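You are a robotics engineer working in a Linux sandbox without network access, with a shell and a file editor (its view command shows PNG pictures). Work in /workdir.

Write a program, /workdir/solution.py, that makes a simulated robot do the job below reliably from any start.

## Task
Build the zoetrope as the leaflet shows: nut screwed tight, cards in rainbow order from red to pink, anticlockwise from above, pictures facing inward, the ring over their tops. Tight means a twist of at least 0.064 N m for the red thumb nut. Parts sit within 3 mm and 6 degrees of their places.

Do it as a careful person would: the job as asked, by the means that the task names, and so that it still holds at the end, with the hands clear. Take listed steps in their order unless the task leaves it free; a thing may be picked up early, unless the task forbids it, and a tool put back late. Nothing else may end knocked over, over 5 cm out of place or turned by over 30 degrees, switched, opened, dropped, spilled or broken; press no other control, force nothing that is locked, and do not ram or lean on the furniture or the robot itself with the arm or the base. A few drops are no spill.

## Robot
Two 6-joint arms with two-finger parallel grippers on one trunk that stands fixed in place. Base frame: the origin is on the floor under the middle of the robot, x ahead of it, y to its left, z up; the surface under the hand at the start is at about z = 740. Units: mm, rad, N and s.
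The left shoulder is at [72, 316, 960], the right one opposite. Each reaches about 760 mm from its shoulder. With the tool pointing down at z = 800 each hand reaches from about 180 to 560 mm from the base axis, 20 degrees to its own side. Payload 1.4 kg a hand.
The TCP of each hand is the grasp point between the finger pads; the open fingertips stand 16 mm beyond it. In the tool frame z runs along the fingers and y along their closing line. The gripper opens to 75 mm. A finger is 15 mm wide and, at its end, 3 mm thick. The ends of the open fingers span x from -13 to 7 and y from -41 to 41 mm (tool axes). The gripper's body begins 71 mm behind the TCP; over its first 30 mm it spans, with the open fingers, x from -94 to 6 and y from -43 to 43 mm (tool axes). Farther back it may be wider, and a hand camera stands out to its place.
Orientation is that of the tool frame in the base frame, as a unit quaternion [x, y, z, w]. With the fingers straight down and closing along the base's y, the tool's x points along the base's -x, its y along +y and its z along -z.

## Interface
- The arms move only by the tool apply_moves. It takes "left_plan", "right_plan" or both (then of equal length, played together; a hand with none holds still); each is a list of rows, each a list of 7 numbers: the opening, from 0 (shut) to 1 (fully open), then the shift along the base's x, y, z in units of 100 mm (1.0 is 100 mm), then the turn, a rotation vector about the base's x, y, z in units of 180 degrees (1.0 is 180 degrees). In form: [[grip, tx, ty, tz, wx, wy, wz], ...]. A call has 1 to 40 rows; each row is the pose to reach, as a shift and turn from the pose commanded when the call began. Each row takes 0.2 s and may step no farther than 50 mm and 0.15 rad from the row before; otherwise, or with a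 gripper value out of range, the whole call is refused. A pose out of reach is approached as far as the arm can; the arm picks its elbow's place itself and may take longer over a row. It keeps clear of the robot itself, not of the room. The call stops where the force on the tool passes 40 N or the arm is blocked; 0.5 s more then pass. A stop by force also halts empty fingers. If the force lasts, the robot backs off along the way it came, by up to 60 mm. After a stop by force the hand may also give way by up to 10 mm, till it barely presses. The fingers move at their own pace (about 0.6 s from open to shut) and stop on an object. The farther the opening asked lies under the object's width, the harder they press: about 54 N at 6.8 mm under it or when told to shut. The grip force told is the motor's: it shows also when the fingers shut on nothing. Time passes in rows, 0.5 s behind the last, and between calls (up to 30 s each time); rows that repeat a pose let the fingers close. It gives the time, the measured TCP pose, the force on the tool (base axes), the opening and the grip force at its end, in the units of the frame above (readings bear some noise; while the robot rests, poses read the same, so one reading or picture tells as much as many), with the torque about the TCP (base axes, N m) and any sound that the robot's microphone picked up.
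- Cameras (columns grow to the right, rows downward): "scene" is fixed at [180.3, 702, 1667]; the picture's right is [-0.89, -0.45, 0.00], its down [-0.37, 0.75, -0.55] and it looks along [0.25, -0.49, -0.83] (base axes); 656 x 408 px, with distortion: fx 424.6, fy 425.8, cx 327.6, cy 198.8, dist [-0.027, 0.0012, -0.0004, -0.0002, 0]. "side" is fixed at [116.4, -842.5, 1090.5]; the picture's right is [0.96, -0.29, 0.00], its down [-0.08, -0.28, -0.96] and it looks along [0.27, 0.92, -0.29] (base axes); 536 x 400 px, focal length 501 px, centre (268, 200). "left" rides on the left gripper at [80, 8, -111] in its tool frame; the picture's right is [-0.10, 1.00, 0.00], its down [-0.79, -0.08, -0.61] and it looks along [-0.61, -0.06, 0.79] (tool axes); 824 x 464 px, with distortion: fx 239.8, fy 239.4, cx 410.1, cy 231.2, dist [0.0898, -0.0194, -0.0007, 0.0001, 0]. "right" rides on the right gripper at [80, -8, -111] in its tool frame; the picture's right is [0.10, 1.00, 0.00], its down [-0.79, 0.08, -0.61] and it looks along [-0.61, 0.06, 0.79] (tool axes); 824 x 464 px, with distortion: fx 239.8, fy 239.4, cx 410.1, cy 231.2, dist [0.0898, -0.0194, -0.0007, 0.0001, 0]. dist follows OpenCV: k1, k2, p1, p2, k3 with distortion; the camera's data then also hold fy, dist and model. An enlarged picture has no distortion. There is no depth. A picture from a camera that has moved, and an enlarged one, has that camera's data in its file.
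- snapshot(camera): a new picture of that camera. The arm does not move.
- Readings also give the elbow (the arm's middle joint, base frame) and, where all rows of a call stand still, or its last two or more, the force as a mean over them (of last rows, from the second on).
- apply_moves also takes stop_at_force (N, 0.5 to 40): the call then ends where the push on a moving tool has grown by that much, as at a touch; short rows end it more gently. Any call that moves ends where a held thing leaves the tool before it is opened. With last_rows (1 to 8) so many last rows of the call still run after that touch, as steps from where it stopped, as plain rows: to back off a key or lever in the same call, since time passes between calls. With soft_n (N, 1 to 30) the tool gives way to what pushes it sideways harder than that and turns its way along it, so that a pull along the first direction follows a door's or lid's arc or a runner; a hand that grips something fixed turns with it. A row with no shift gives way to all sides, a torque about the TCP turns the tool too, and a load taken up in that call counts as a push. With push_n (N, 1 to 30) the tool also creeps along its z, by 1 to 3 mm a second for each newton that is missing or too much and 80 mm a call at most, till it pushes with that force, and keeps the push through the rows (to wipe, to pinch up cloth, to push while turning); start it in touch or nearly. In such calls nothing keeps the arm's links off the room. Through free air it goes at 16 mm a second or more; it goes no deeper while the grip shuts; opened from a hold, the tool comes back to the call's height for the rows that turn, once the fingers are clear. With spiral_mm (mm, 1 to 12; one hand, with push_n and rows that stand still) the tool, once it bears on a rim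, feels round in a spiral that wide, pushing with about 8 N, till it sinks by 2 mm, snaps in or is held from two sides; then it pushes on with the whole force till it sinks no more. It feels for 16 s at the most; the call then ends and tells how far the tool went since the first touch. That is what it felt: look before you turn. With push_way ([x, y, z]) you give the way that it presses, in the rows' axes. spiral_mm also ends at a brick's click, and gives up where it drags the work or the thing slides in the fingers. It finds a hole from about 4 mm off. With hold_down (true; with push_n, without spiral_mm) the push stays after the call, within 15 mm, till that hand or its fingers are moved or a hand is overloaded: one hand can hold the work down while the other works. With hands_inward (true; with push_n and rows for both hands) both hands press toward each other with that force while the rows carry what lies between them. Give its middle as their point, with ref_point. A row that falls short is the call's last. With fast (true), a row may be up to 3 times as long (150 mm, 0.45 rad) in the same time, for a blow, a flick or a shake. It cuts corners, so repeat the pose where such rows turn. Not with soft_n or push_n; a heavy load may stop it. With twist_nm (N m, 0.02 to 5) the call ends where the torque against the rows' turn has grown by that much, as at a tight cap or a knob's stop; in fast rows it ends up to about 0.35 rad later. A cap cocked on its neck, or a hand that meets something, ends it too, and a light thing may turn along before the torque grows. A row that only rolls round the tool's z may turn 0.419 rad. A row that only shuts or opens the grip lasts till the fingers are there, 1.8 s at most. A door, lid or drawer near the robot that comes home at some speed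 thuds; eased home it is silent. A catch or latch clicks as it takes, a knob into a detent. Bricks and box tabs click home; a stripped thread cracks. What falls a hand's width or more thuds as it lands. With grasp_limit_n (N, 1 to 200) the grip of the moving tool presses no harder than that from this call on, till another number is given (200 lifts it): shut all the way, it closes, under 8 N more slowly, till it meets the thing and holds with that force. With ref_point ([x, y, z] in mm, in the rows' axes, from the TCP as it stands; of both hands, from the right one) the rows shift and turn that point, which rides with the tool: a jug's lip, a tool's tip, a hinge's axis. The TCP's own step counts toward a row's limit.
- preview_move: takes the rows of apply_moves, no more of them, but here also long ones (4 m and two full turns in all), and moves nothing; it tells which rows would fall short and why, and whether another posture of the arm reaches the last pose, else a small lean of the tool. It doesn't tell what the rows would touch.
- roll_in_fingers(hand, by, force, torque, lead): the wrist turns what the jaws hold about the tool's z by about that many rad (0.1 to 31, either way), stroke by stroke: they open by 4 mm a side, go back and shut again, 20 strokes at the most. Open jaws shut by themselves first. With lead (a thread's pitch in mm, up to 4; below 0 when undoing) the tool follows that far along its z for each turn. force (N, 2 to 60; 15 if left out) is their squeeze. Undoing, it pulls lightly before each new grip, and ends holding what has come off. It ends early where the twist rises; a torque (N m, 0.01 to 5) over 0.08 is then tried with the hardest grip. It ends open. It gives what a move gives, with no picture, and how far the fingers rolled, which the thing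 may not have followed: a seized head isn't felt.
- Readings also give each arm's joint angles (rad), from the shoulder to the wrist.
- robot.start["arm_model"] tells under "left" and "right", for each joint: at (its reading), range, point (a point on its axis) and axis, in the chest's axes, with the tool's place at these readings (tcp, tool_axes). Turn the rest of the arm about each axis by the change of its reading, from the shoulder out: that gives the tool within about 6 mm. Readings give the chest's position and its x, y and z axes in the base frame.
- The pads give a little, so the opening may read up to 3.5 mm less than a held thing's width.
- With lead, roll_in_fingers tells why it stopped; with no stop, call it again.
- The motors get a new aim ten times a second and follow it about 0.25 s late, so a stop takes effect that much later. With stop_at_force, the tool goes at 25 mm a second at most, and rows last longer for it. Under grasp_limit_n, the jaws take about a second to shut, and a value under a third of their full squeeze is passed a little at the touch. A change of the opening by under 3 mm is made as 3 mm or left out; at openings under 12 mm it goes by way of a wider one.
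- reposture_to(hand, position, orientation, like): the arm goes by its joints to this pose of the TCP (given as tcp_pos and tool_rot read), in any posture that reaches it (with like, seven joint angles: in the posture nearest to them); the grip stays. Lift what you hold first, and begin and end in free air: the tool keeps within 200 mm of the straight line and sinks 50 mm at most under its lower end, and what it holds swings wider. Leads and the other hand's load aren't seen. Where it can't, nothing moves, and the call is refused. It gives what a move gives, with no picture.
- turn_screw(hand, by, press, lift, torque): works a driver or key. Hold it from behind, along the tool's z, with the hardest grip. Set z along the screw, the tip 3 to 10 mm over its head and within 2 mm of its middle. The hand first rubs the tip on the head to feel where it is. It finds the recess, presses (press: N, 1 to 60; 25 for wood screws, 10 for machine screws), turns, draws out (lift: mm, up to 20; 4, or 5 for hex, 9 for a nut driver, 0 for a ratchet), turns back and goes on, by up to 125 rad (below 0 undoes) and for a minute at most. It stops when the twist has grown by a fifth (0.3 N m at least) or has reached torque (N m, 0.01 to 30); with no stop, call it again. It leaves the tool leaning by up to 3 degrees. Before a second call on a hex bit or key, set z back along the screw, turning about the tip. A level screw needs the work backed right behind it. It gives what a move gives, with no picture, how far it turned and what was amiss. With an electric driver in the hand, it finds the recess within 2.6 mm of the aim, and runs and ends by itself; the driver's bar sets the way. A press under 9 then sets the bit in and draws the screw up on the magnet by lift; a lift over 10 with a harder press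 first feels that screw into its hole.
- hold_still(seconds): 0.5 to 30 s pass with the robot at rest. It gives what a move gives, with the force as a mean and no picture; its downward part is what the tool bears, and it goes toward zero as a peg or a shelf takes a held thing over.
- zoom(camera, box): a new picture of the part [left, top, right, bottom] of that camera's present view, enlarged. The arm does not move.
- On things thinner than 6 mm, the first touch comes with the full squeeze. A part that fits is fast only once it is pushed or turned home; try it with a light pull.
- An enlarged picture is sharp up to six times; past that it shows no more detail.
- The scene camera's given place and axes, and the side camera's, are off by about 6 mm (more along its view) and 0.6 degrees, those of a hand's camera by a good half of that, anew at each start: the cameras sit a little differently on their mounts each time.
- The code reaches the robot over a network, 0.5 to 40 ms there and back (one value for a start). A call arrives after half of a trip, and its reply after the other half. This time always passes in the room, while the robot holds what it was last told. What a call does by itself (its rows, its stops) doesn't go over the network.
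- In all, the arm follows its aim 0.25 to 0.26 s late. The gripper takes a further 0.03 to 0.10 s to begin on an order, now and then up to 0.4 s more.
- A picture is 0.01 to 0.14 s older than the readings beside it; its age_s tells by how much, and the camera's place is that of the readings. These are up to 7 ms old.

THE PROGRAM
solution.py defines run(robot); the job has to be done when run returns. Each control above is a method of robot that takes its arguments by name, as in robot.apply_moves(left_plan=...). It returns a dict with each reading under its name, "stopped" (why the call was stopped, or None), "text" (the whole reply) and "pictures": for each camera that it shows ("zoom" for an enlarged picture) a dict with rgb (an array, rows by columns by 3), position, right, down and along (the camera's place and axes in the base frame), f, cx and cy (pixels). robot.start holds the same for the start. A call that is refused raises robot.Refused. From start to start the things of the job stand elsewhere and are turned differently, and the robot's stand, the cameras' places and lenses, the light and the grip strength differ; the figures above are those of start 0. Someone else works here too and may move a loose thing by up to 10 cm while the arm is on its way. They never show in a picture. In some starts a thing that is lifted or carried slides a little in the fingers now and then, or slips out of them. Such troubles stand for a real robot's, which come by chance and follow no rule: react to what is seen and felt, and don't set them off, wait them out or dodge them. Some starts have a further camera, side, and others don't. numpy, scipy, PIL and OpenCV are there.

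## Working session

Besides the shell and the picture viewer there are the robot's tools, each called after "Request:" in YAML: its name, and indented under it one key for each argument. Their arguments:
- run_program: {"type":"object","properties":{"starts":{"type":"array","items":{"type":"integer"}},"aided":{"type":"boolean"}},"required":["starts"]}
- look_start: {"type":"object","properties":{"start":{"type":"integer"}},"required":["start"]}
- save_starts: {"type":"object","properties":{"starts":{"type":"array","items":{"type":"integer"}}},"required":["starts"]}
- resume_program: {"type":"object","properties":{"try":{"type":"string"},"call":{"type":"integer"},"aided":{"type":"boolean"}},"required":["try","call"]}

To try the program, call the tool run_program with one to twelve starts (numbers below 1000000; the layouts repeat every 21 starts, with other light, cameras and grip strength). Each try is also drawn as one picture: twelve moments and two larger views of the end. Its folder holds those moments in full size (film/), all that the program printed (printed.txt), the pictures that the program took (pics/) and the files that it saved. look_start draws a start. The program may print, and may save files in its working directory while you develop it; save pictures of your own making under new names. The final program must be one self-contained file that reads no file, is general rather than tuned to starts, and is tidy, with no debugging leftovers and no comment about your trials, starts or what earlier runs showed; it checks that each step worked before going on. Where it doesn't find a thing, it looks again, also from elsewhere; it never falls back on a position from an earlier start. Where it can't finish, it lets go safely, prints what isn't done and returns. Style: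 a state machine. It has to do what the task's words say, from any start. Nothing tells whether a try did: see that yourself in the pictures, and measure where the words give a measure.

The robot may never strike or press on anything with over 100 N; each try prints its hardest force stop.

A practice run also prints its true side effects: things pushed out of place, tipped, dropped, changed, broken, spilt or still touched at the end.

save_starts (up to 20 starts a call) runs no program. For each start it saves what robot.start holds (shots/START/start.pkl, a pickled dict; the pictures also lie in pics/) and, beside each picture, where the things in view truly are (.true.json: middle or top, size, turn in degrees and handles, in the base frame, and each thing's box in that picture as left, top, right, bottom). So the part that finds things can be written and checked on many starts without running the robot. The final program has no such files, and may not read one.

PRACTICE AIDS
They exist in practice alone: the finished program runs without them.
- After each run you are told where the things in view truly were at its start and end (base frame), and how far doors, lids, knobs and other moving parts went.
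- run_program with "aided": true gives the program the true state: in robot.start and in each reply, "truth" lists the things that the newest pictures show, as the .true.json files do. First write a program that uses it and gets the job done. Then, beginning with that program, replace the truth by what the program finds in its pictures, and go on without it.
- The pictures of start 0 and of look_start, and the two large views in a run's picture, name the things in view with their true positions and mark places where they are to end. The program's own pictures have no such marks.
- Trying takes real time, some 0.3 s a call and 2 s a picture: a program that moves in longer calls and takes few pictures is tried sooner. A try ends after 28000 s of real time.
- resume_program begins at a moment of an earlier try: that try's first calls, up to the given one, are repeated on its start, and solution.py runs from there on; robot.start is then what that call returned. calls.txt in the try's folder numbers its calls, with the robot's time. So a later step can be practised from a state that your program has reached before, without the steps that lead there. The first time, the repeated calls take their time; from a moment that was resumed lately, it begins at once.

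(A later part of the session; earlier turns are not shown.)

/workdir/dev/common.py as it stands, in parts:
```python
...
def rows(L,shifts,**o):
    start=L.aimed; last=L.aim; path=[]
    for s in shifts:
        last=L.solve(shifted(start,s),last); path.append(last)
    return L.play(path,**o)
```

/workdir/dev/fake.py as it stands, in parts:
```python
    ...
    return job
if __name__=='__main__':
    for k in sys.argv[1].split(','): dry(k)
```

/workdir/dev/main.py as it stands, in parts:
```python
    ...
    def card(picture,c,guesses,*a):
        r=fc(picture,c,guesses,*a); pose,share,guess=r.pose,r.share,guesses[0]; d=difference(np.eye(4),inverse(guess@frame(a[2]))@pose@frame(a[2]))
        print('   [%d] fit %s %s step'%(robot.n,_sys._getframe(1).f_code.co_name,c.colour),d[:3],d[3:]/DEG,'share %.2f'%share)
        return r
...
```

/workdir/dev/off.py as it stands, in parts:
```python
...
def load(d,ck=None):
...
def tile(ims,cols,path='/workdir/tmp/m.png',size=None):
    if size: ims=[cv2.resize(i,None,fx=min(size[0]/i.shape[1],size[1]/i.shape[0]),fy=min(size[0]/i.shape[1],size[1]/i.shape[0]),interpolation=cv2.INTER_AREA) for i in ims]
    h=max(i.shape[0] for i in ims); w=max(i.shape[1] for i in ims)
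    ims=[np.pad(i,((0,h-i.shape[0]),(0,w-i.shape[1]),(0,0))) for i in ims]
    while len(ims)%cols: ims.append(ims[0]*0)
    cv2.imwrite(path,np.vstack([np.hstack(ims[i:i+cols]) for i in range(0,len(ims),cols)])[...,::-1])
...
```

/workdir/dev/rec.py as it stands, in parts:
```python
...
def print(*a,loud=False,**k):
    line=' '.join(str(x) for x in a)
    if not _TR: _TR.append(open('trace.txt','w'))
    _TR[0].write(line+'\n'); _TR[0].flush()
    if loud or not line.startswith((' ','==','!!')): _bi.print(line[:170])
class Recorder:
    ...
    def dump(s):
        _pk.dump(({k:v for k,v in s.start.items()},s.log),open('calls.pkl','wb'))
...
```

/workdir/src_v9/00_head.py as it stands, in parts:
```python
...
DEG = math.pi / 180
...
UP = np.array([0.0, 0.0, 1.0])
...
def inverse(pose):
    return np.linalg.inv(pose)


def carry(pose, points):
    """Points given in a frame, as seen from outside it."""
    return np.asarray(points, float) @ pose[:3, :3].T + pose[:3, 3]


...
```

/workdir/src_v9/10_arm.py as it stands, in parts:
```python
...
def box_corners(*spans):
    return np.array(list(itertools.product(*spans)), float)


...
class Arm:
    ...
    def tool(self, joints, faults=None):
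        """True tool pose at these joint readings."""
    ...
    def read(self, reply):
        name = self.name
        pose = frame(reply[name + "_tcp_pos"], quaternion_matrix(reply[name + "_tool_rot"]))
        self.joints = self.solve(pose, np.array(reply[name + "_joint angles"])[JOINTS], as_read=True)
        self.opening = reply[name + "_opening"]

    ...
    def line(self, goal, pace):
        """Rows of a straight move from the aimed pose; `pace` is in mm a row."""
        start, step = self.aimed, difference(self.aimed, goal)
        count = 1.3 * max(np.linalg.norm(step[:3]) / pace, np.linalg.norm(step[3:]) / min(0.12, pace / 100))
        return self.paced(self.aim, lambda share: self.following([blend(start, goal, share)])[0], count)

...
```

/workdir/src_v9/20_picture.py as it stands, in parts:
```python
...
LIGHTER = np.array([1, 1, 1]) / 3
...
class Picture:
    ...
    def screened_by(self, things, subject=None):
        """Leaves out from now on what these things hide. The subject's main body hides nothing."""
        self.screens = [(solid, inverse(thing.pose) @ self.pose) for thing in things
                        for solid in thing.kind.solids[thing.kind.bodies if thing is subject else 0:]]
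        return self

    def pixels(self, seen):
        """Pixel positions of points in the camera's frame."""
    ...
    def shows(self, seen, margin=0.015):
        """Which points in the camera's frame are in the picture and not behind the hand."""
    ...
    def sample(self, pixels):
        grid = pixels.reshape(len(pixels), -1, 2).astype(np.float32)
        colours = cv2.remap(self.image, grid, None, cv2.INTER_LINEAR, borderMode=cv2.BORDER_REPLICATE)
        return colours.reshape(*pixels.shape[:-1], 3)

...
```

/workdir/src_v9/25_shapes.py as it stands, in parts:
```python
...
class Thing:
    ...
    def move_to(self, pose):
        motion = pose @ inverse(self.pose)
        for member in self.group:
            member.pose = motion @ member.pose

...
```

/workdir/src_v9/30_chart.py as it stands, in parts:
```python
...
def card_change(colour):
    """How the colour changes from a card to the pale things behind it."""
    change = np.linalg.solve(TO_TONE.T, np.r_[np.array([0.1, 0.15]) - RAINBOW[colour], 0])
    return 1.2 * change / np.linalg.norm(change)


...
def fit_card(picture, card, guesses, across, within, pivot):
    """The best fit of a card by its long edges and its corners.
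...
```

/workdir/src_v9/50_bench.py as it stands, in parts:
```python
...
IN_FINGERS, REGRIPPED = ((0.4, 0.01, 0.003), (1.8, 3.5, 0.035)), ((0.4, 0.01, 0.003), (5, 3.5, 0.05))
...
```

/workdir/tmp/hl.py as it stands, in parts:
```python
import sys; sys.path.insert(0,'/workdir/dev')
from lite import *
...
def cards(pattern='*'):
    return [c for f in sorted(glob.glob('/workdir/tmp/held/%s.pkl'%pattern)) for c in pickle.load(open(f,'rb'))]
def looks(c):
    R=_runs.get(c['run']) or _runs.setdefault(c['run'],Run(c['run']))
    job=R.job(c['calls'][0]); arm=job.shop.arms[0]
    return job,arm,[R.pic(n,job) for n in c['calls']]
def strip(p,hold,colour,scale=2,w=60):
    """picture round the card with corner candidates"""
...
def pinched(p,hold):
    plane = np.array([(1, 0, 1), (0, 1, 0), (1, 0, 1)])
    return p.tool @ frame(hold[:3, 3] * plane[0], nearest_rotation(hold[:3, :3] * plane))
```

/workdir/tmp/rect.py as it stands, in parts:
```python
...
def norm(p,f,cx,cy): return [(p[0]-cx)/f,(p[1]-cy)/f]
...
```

View /workdir/tmp/m.png

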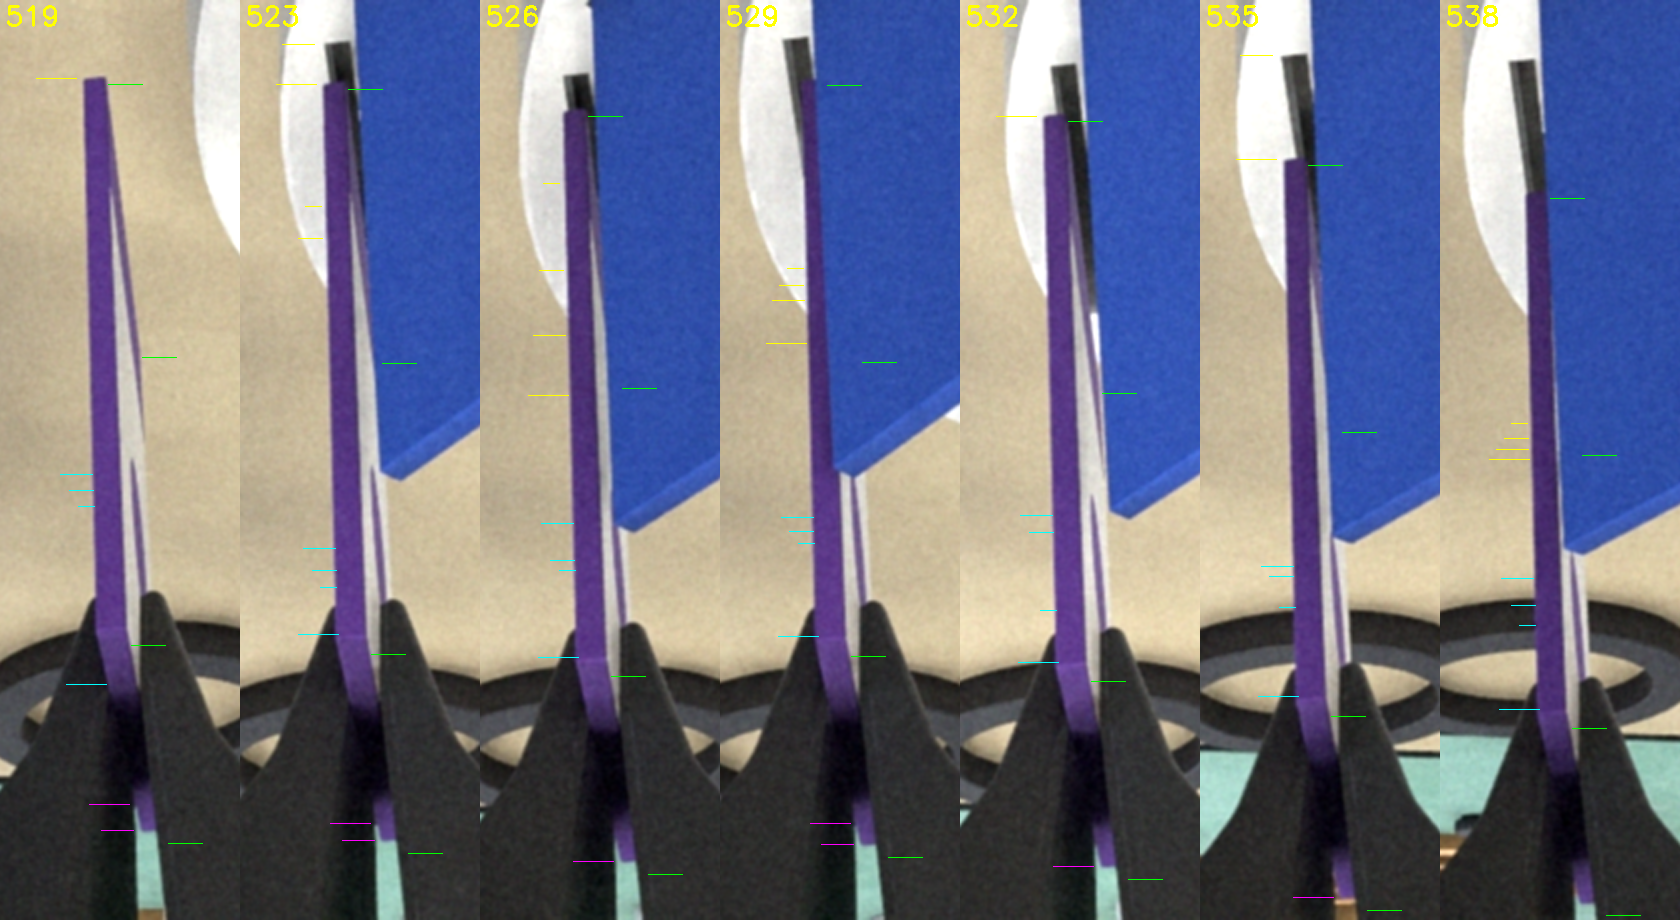

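```bash
cd /workdir && cat > tmp/h13.py <<'E'
import sys; sys.path.insert(0,'/workdir/tmp')
from hl import *
import off
ims=[]
for spec in sys.argv[1:]:
  run,col,*sel=spec.split(':')
  c=[c for c in cards(run) if c['colour']==col][0]
  job,arm,ps=looks(c); hold=c['hold0']; card=arm.load
  orig=off.card_step
  for i,(n,p) in enumerate(zip(c['calls'],ps)):
    seen={}
    def spy(picture,pose,change,cov):
        seen['pose']=pose; return orig(picture,pose,change,cov)
    off.card_step=spy
    card.move_to(p.tool@hold); p.screened_by(job.shop.things,card)
    fit=fit_card(p,card,[pinched(p,hold)],*IN_FINGERS,71*UP); hold=inverse(p.tool)@fit.pose
    im=strip(p,inverse(p.tool)@seen['pose'],col,w=45).copy()
    px=p.pixels(carry(inverse(p.pose)@fit.pose,box_corners((-23,23),(0,),(0,85))))
    for u in px: y=int((u[1]+.5)*2); cv2.line(im,(150,y),(180,y),(255,0,0),2)
    cv2.putText(im,str(n),(5,25),0,0.9,(255,255,0),2)
    if not sel or str(i) in sel[0]: ims.append(im)
  off.card_step=orig
tile(ims,len(ims))
E
python3 tmp/h13.py 051_start86:purple 050_start80:green
```

```text
(no output)
```

View /workdir/tmp/m.png

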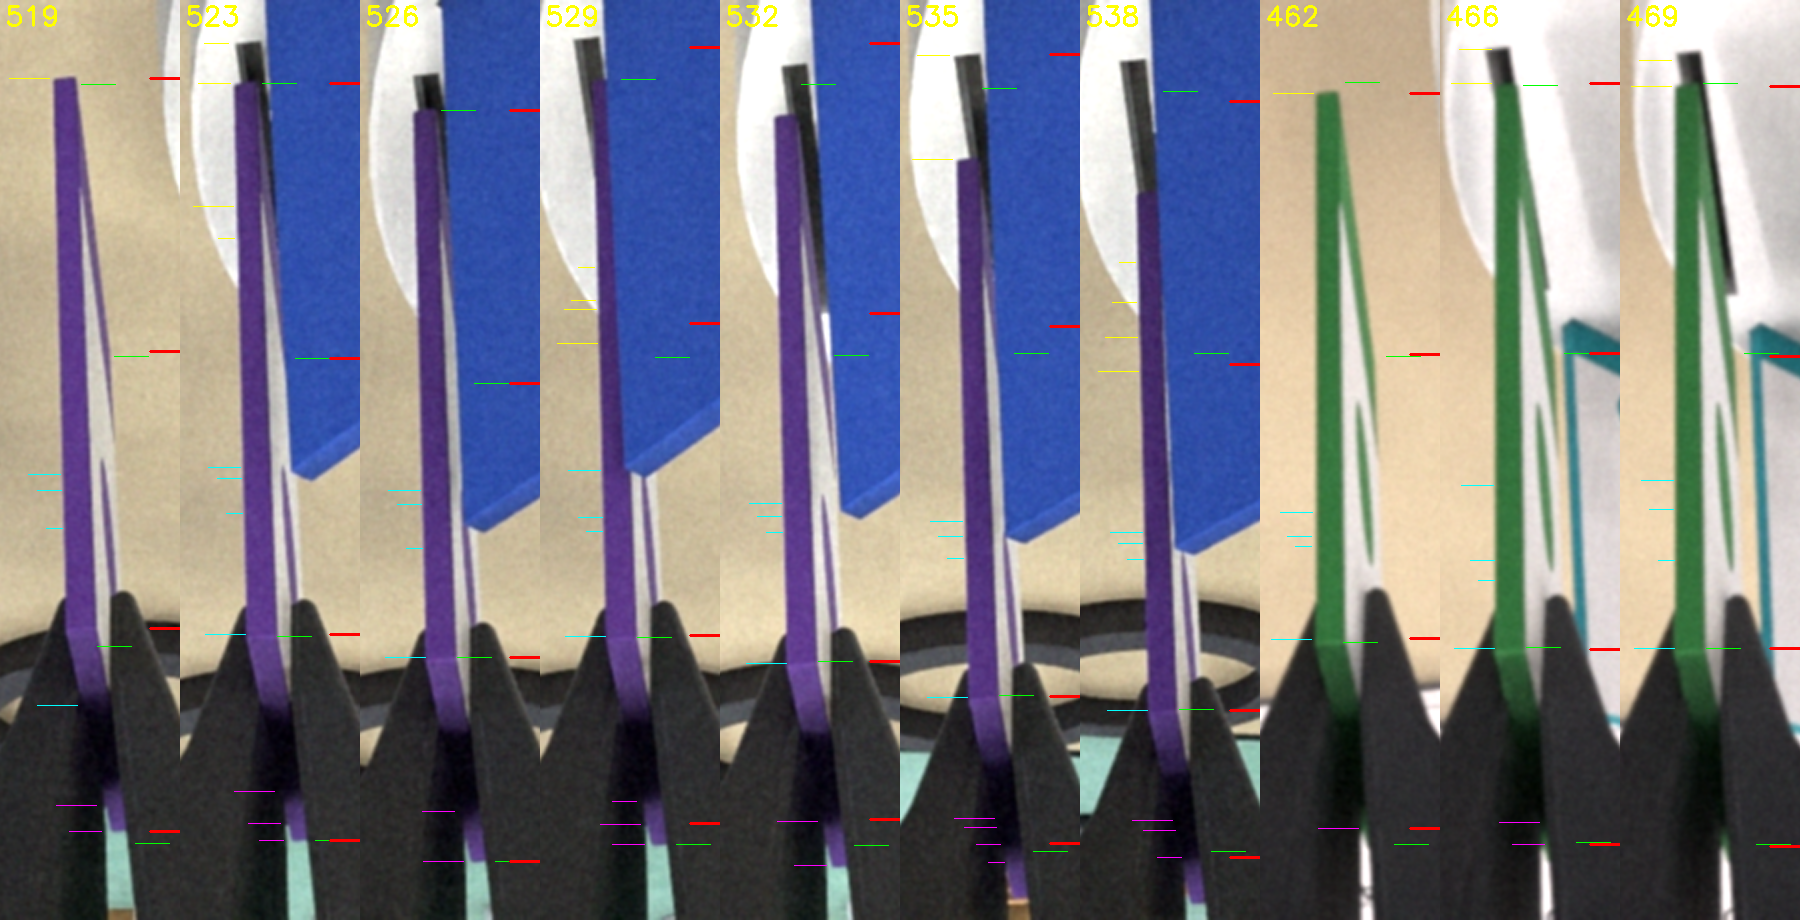

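```bash
cd /workdir && cat > tmp/new_corners.py <<'E'
LEFT_OUT, NOT_FIRST, SLID, CORNER_NOISE = (12.0, 9.0, 6.0), 3.0, 8.0, 0.07 * DEG


def colour_steps(picture, pixels, change, least, width):
    """The sharp changes of colour in a strip along pixels half a pixel apart: first the strong ones, in their order."""
    across = (pixels[-1] - pixels[0])[::-1] * (1, -1) / math.dist(pixels[-1], pixels[0])
    strip = picture.sample(pixels[:, None] + np.outer(range(-width, width + 1, 1), across))
    profiles = np.log((strip[:, :-2] + strip[:, 1:-1] + strip[:, 2:]) / 3 + 25)
    if change is not LIGHTER and (MAXFIRST>1 or MAXFIRST and width>4):
        profiles = profiles[np.arange(len(profiles)), (profiles @ change).argmin(1)][:,None]
        sharp = (profiles[10:-6] - profiles[6:-10]) / 2 - (profiles[16:] - profiles[:-16]) / 8
        strength = np.clip(sharp @ change, 0, None).max(1)
    else:
        sharp = (profiles[10:-6] - profiles[6:-10]) / 2 - (profiles[16:] - profiles[:-16]) / 8
        strength = np.sqrt(np.clip(sharp @ change, 0, None) * np.linalg.norm(sharp, axis=-1)).max(1)
    distances = np.abs(np.arange(len(strength))[:, None] - np.arange(len(strength)))
    tops = np.flatnonzero((strength >= (strength * (distances < 8)).max(1)) & (strength > max(least, 0.2 * strength.max())))
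    strong = (0.99 if change is LIGHTER else 0.25) * strength.max()
    weights = [np.clip(strength - 0.6 * strength[top], 0, None) * (distances[top] < 4)
               for top in sorted(tops, key=lambda top: strength[top] < strong)[:4]]
    return [weight @ pixels[8:-8] / weight.sum() for weight in weights]
MAXFIRST=1
E
cat > tmp/h14.py <<'E'
"""rectified strips of the far top corner for all cards"""
import sys; sys.path.insert(0,'/workdir/tmp')
from hl import *
import off
data=[]
for c in cards():
    job,arm,ps=looks(c); hold=c['hold0']; card=arm.load; rows=[]
    for n,p in zip(c['calls'],ps):
        card.move_to(p.tool@hold); p.screened_by(job.shop.things,card)
        fit=fit_card(p,card,[pinched(p,hold)],*IN_FINGERS,71*UP); hold=inverse(p.tool)@fit.pose
        rows.append(hold)
    c['holds']=rows; data.append(c)
pickle.dump(data,open('/workdir/tmp/held_old.pkl','wb'))
print(len(data),sum(len(c['calls']) for c in data))
E
time python3 tmp/h14.py
```

```text
128 575
real	1m0.787s
user	0m59.768s
sys	0m0.788s
```

```bash
cd /workdir && cat > tmp/h15.py <<'E'
"""rectified strips of one corner; argv: corner, look index"""
import sys; sys.path.insert(0,'/workdir/tmp')
from hl import *
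import off
old_steps=off.colour_steps
ns=dict(vars(off)); exec(open('/workdir/tmp/new_corners.py').read(),ns)
K,L=int(sys.argv[1]),int(sys.argv[2]); ims=[]
for i,c in enumerate(pickle.load(open('/workdir/tmp/held_old.pkl','rb'))):
    if L>=len(c['calls']): continue
    c=dict(c,calls=[c['calls'][L]]); job,arm,(p,)=looks(c); hold=c['holds'][L]
    ic=inverse(p.pose)@p.tool@hold; change=card_change(c['colour'])
    side, half, top = math.copysign(1, inverse(ic)[0, 3]), 23, 85
    run,*edge = [([(half, 50), (half, 0), (half, -34)], change, 0.018, 4),
            ([(half, top - 22), (half, top), (half - 14, top)], LIGHTER, 0.007, 2),
            ([(16 - half, top), (-half, top), (-18 - half, top)], change, 0.018, 6)][K]
    points = np.array([(side * x, 0, z) for x, z in run])
    start, corner, end = p.pixels(carry(ic, points))
    pixels = np.vstack([np.linspace(a, b, max(12, int(2 * math.dist(a, b))), endpoint=False) for a, b in ((start, corner), (corner, end))])
    d=(end-start)/math.dist(start,end); ac=d[::-1]*(1,-1); S=3.5
    g=corner+np.arange(-140,140)[:,None,None]/S*d+np.arange(-30,30)[None,:,None]/S*ac
    im=np.clip(255*(p.sample(g)/200)**0.7,0,255).astype(np.uint8).copy()
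    for f,(x0,x1),col in ((old_steps,(0,1),(255,0,255)),(ns['colour_steps'],(59,-1),(255,255,0))):
        for r,t in enumerate(f(p,pixels,*edge)):
            y=int(round(140+(t-corner)@d*S)); cv2.line(im,(x0,y),(x0+x1*(13 if r==0 else 5),y),col,2 if r==0 else 1)
    cv2.putText(im,str(i),(2,12),0,0.45,(255,255,255),1); ims.append(np.pad(im,((0,4),(0,2),(0,0))))
tile(ims,32)
E
python3 tmp/h15.py 2 0
```

```text
(no output)
```

View /workdir/tmp/m.png

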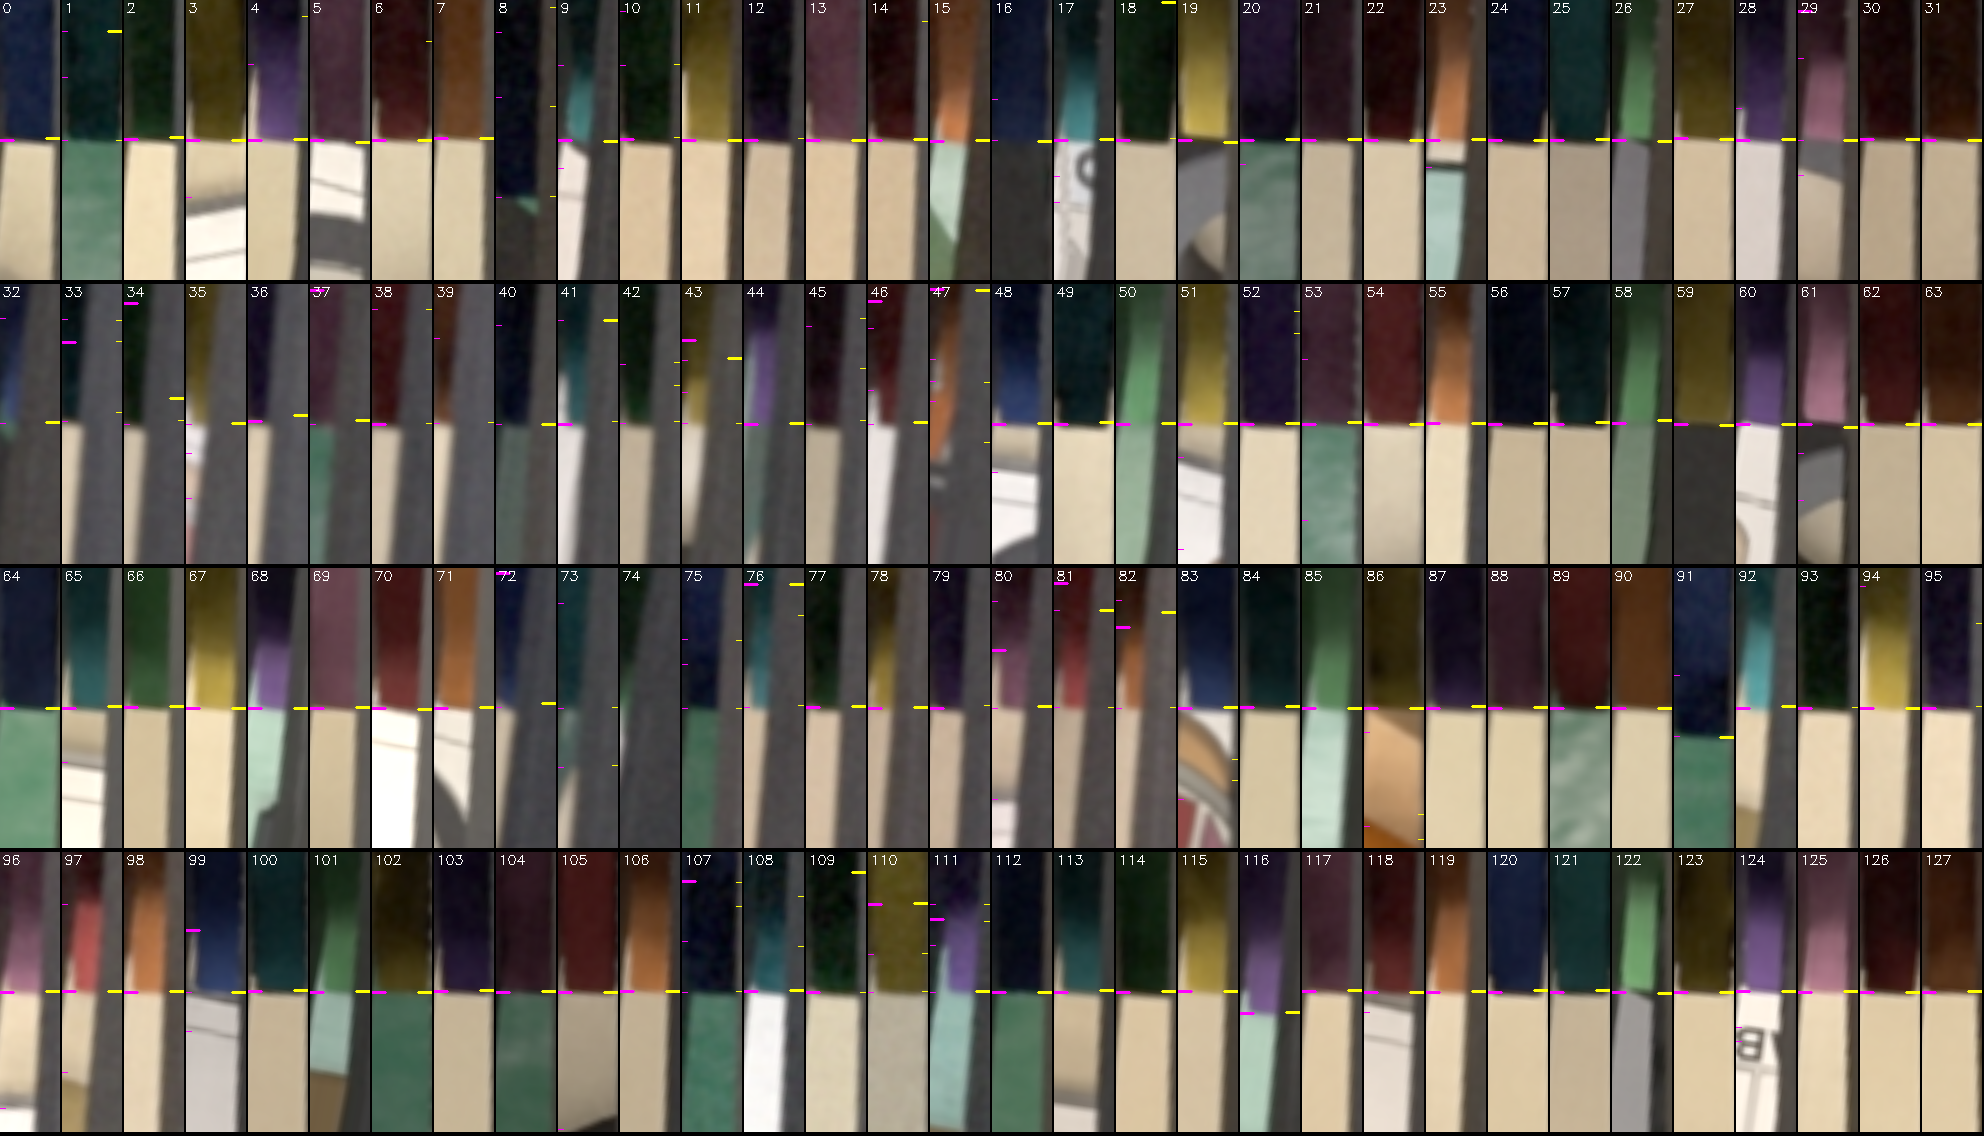

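```bash
cd /workdir && cat > tmp/h16.py <<'E'
"""cache strips (half-pixel along, 1 px across, +-8) of three corners for all looks"""
import sys; sys.path.insert(0,'/workdir/tmp')
from hl import *
out=[]
for i,c in enumerate(pickle.load(open('/workdir/tmp/held_old.pkl','rb'))):
    job,arm,ps=looks(c); card=arm.load
    st=np.array(c['steps']); calm=np.abs(st[:,4]).max()<1.3 and (len(st)<2 or np.abs(st[1:,2]).max()<1.2)
    for L,(p,hold) in enumerate(zip(ps,c['holds'])):
        ic=inverse(p.pose)@p.tool@hold; change=card_change(c['colour'])
        card.move_to(p.tool@hold); p.screened_by(job.shop.things,card)
        side, half, top = math.copysign(1, inverse(ic)[0, 3]), 23, 85
        for K,run in enumerate([[(half, 50), (half, 0), (half, -34)],[(half, top - 22), (half, top), (half - 14, top)],[(16 - half, top), (-half, top), (-18 - half, top)]]):
            points = np.array([(side * x, 0, z) for x, z in run])
            start, corner, end = p.pixels(carry(ic, points))
            parts=[np.linspace(a, b, max(12, int(2 * math.dist(a, b))), endpoint=False) for a, b in ((start, corner), (corner, end))]
            pixels=np.vstack(parts); across = (pixels[-1] - pixels[0])[::-1] * (1, -1) / math.dist(pixels[-1], pixels[0])
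            strip = p.sample(pixels[:, None] + np.outer(range(-9,10), across))
            out.append(dict(i=i,L=L,K=K,calm=calm,colour=c['colour'],strip=strip.astype(np.float16),at=len(parts[0]),shown=bool(p.shows(carry(ic,points[1:2]),None)[0]),f=p.focal[0]))
pickle.dump(out,open('/workdir/tmp/strips.pkl','wb'))
E
python3 tmp/h16.py; cat > tmp/h17.py <<'E'
import sys; sys.path.insert(0,'/workdir/dev')
from off import *
S=pickle.load(open('/workdir/tmp/strips.pkl','rb'))
def old(strip,change,w):
    strip=strip[:,9-w:10+w:2]
    profiles = np.log((strip[:, :-2] + strip[:, 1:-1] + strip[:, 2:]) / 3 + 25)
    sharp = (profiles[10:-6] - profiles[6:-10]) / 2 - (profiles[16:] - profiles[:-16]) / 8
    return np.sqrt(np.clip(sharp @ change, 0, None) * np.linalg.norm(sharp, axis=-1)).max(1)
def mk(off=25,slant=0.0,box=3,ext=1):
  def f(strip,change,w):
    w+=ext
    strip=strip[:,9-w:10+w]
    n=strip.shape[1]
    profiles = np.log(sum(strip[:,k:n-box+1+k] for k in range(box)) / box + off)
    sharp = (profiles[10:-6] - profiles[6:-10]) / 2 - (profiles[16:] - profiles[:-16]) / 8
    s=np.sqrt(np.clip(sharp @ change, 0, None) * np.linalg.norm(sharp, axis=-1))
    if slant:
        lat=np.linalg.norm(np.gradient(profiles[8:-8],axis=1),axis=-1); al=np.linalg.norm(sharp,axis=-1)
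        s=s*al/np.hypot(al,slant*lat+1e-6)
    return s.max(1)
  return f
def report(name,f,K,w):
    rows=[]
    for s in S:
        if s['K']!=K or not s['calm'] or (K==2 and s['i'] in(8,47,73,74,91,116)): continue
        st=f(s['strip'].astype(np.float32),LIGHTER if K==1 else card_change(s['colour']),w); d=np.abs(np.arange(len(st))+8-s['at'])
        rows.append((st[d<=4].max(),st[d>8].max(),st[(d>8)&(np.arange(len(st))+8<s['at'])].max(initial=0),s['i'],s['shown']))
    r=np.array(rows); print('%-22s K%d n%d true>false %.3f true>1.5false %.3f | true pct'%(name,K,len(r),(r[:,0]>r[:,1]).mean(),(r[:,0]>1.5*r[:,1]).mean()),np.percentile(r[:,0],[1,3,10,50]).round(3).tolist(),'false',np.percentile(r[:,1],[50,90,97,99]).round(3).tolist(),'before',np.percentile(r[:,2],[50,90,97,99]).round(3).tolist())
    return r
if __name__=='__main__':
  for K,w in((2,6),(0,4),(1,2)):
    report('old',old,K,w)
    for off in(25,12):
        for slant in(0,1,3):
            for box in (3,5):
                report('off%d slant%g box%d'%(off,slant,box),mk(off,slant,box),K,w)
E
python3 tmp/h17.py
```

```text
old                    K2 n512 true>false 0.994 true>1.5false 0.977 | true pct [0.031, 0.053, 0.09, 0.159] false [0.025, 0.045, 0.066, 0.084] before [0.023, 0.036, 0.042, 0.048]
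off25 slant0 box3      K2 n512 true>false 0.994 true>1.5false 0.973 | true pct [0.043, 0.073, 0.106, 0.17] false [0.039, 0.067, 0.082, 0.103] before [0.035, 0.057, 0.07, 0.079]
off25 slant0 box5      K2 n512 true>false 0.996 true>1.5false 0.979 | true pct [0.035, 0.065, 0.096, 0.161] false [0.03, 0.051, 0.07, 0.089] before [0.027, 0.042, 0.052, 0.058]
off25 slant1 box3      K2 n512 true>false 0.988 true>1.5false 0.971 | true pct [0.025, 0.058, 0.095, 0.168] false [0.032, 0.055, 0.075, 0.097] before [0.028, 0.046, 0.055, 0.065]
off25 slant1 box5      K2 n512 true>false 0.984 true>1.5false 0.973 | true pct [0.018, 0.046, 0.081, 0.159] false [0.024, 0.045, 0.065, 0.087] before [0.022, 0.036, 0.044, 0.049]
off25 slant3 box3      K2 n512 true>false 0.979 true>1.5false 0.953 | true pct [0.017, 0.03, 0.068, 0.16] false [0.024, 0.047, 0.062, 0.08] before [0.02, 0.038, 0.045, 0.053]
off25 slant3 box5      K2 n512 true>false 0.977 true>1.5false 0.961 | true pct [0.014, 0.021, 0.058, 0.152] false [0.02, 0.039, 0.054, 0.073] before [0.016, 0.03, 0.037, 0.043]
off12 slant0 box3      K2 n512 true>false 0.986 true>1.5false 0.957 | true pct [0.051, 0.098, 0.132, 0.225] false [0.063, 0.1, 0.12, 0.172] before [0.061, 0.094, 0.113, 0.127]
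off12 slant0 box5      K2 n512 true>false 0.988 true>1.5false 0.969 | true pct [0.043, 0.082, 0.118, 0.216] false [0.049, 0.079, 0.1, 0.119] before [0.046, 0.073, 0.088, 0.103]
off12 slant1 box3      K2 n512 true>false 0.980 true>1.5false 0.955 | true pct [0.032, 0.069, 0.121, 0.222] false [0.053, 0.088, 0.104, 0.141] before [0.05, 0.081, 0.099, 0.115]
off12 slant1 box5      K2 n512 true>false 0.980 true>1.5false 0.963 | true pct [0.023, 0.056, 0.104, 0.214] false [0.042, 0.073, 0.088, 0.106] before [0.039, 0.065, 0.078, 0.089]
off12 slant3 box3      K2 n512 true>false 0.959 true>1.5false 0.939 | true pct [0.022, 0.036, 0.086, 0.214] false [0.042, 0.074, 0.091, 0.116] before [0.038, 0.069, 0.082, 0.094]
off12 slant3 box5      K2 n512 true>false 0.961 true>1.5false 0.936 | true pct [0.018, 0.026, 0.067, 0.205] false [0.035, 0.063, 0.075, 0.095] before [0.03, 0.058, 0.068, 0.074]
old                    K0 n519 true>false 0.944 true>1.5false 0.805 | true pct [0.026, 0.048, 0.074, 0.118] false [0.042, 0.101, 0.125, 0.138] before [0.015, 0.025, 0.035, 0.042]
off25 slant0 box3      K0 n519 true>false 0.938 true>1.5false 0.786 | true pct [0.037, 0.052, 0.087, 0.131] false [0.053, 0.113, 0.141, 0.161] before [0.021, 0.035, 0.047, 0.059]
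off25 slant0 box5      K0 n519 true>false 0.931 true>1.5false 0.800 | true pct [0.026, 0.05, 0.081, 0.122] false [0.046, 0.106, 0.132, 0.151] before [0.017, 0.028, 0.038, 0.048]
off25 slant1 box3      K0 n519 true>false 0.933 true>1.5false 0.757 | true pct [0.03, 0.048, 0.078, 0.122] false [0.049, 0.112, 0.137, 0.159] before [0.019, 0.032, 0.043, 0.055]
off25 slant1 box5      K0 n519 true>false 0.923 true>1.5false 0.776 | true pct [0.023, 0.043, 0.071, 0.117] false [0.044, 0.104, 0.13, 0.147] before [0.015, 0.026, 0.036, 0.045]
off25 slant3 box3      K0 n519 true>false 0.909 true>1.5false 0.715 | true pct [0.019, 0.037, 0.062, 0.108] false [0.046, 0.104, 0.128, 0.151] before [0.016, 0.028, 0.036, 0.047]
off25 slant3 box5      K0 n519 true>false 0.898 true>1.5false 0.713 | true pct [0.016, 0.028, 0.051, 0.101] false [0.039, 0.098, 0.12, 0.144] before [0.012, 0.023, 0.031, 0.039]
off12 slant0 box3      K0 n519 true>false 0.892 true>1.5false 0.734 | true pct [0.051, 0.066, 0.105, 0.159] false [0.069, 0.164, 0.199, 0.22] before [0.028, 0.049, 0.072, 0.091]
off12 slant0 box5      K0 n519 true>false 0.904 true>1.5false 0.748 | true pct [0.04, 0.059, 0.097, 0.149] false [0.06, 0.149, 0.187, 0.214] before [0.023, 0.04, 0.057, 0.076]
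off12 slant1 box3      K0 n519 true>false 0.877 true>1.5false 0.701 | true pct [0.036, 0.057, 0.094, 0.148] false [0.066, 0.161, 0.195, 0.217] before [0.025, 0.045, 0.069, 0.086]
off12 slant1 box5      K0 n519 true>false 0.884 true>1.5false 0.719 | true pct [0.029, 0.052, 0.086, 0.14] false [0.057, 0.147, 0.183, 0.211] before [0.021, 0.037, 0.055, 0.073]
off12 slant3 box3      K0 n519 true>false 0.852 true>1.5false 0.626 | true pct [0.025, 0.045, 0.072, 0.13] false [0.059, 0.144, 0.184, 0.201] before [0.022, 0.039, 0.058, 0.077]
off12 slant3 box5      K0 n519 true>false 0.842 true>1.5false 0.651 | true pct [0.018, 0.036, 0.06, 0.121] false [0.052, 0.138, 0.169, 0.204] before [0.017, 0.032, 0.049, 0.067]
old                    K1 n519 true>false 0.990 true>1.5false 0.952 | true pct [0.029, 0.034, 0.043, 0.068] false [0.017, 0.026, 0.036, 0.042] before [0.014, 0.023, 0.027, 0.035]
off25 slant0 box3      K1 n519 true>false 0.988 true>1.5false 0.915 | true pct [0.035, 0.041, 0.049, 0.074] false [0.023, 0.038, 0.048, 0.055] before [0.021, 0.033, 0.04, 0.046]
off25 slant0 box5      K1 n519 true>false 0.988 true>1.5false 0.948 | true pct [0.032, 0.037, 0.044, 0.07] false [0.019, 0.031, 0.04, 0.047] before [0.016, 0.026, 0.031, 0.039]
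off25 slant1 box3      K1 n519 true>false 0.987 true>1.5false 0.915 | true pct [0.034, 0.04, 0.049, 0.074] false [0.022, 0.037, 0.047, 0.054] before [0.019, 0.031, 0.038, 0.044]
off25 slant1 box5      K1 n519 true>false 0.988 true>1.5false 0.946 | true pct [0.031, 0.037, 0.044, 0.07] false [0.018, 0.03, 0.039, 0.046] before [0.015, 0.025, 0.031, 0.038]
off25 slant3 box3      K1 n519 true>false 0.985 true>1.5false 0.921 | true pct [0.032, 0.037, 0.047, 0.072] false [0.019, 0.033, 0.043, 0.049] before [0.017, 0.028, 0.035, 0.042]
off25 slant3 box5      K1 n519 true>false 0.985 true>1.5false 0.946 | true pct [0.028, 0.034, 0.043, 0.068] false [0.017, 0.027, 0.036, 0.042] before [0.013, 0.023, 0.029, 0.036]
off12 slant0 box3      K1 n519 true>false 0.983 true>1.5false 0.900 | true pct [0.043, 0.049, 0.06, 0.088] false [0.029, 0.05, 0.066, 0.078] before [0.026, 0.042, 0.055, 0.064]
off12 slant0 box5      K1 n519 true>false 0.985 true>1.5false 0.936 | true pct [0.039, 0.045, 0.054, 0.084] false [0.023, 0.04, 0.054, 0.064] before [0.02, 0.033, 0.04, 0.052]
off12 slant1 box3      K1 n519 true>false 0.979 true>1.5false 0.902 | true pct [0.043, 0.048, 0.06, 0.088] false [0.028, 0.048, 0.062, 0.075] before [0.025, 0.04, 0.052, 0.063]
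off12 slant1 box5      K1 n519 true>false 0.985 true>1.5false 0.938 | true pct [0.038, 0.044, 0.054, 0.084] false [0.023, 0.038, 0.052, 0.062] before [0.019, 0.032, 0.04, 0.052]
off12 slant3 box3      K1 n519 true>false 0.975 true>1.5false 0.908 | true pct [0.04, 0.044, 0.058, 0.086] false [0.025, 0.043, 0.059, 0.068] before [0.022, 0.036, 0.046, 0.059]
off12 slant3 box5      K1 n519 true>false 0.983 true>1.5false 0.938 | true pct [0.036, 0.042, 0.052, 0.082] false [0.021, 0.035, 0.049, 0.058] before [0.017, 0.03, 0.037, 0.047]
```

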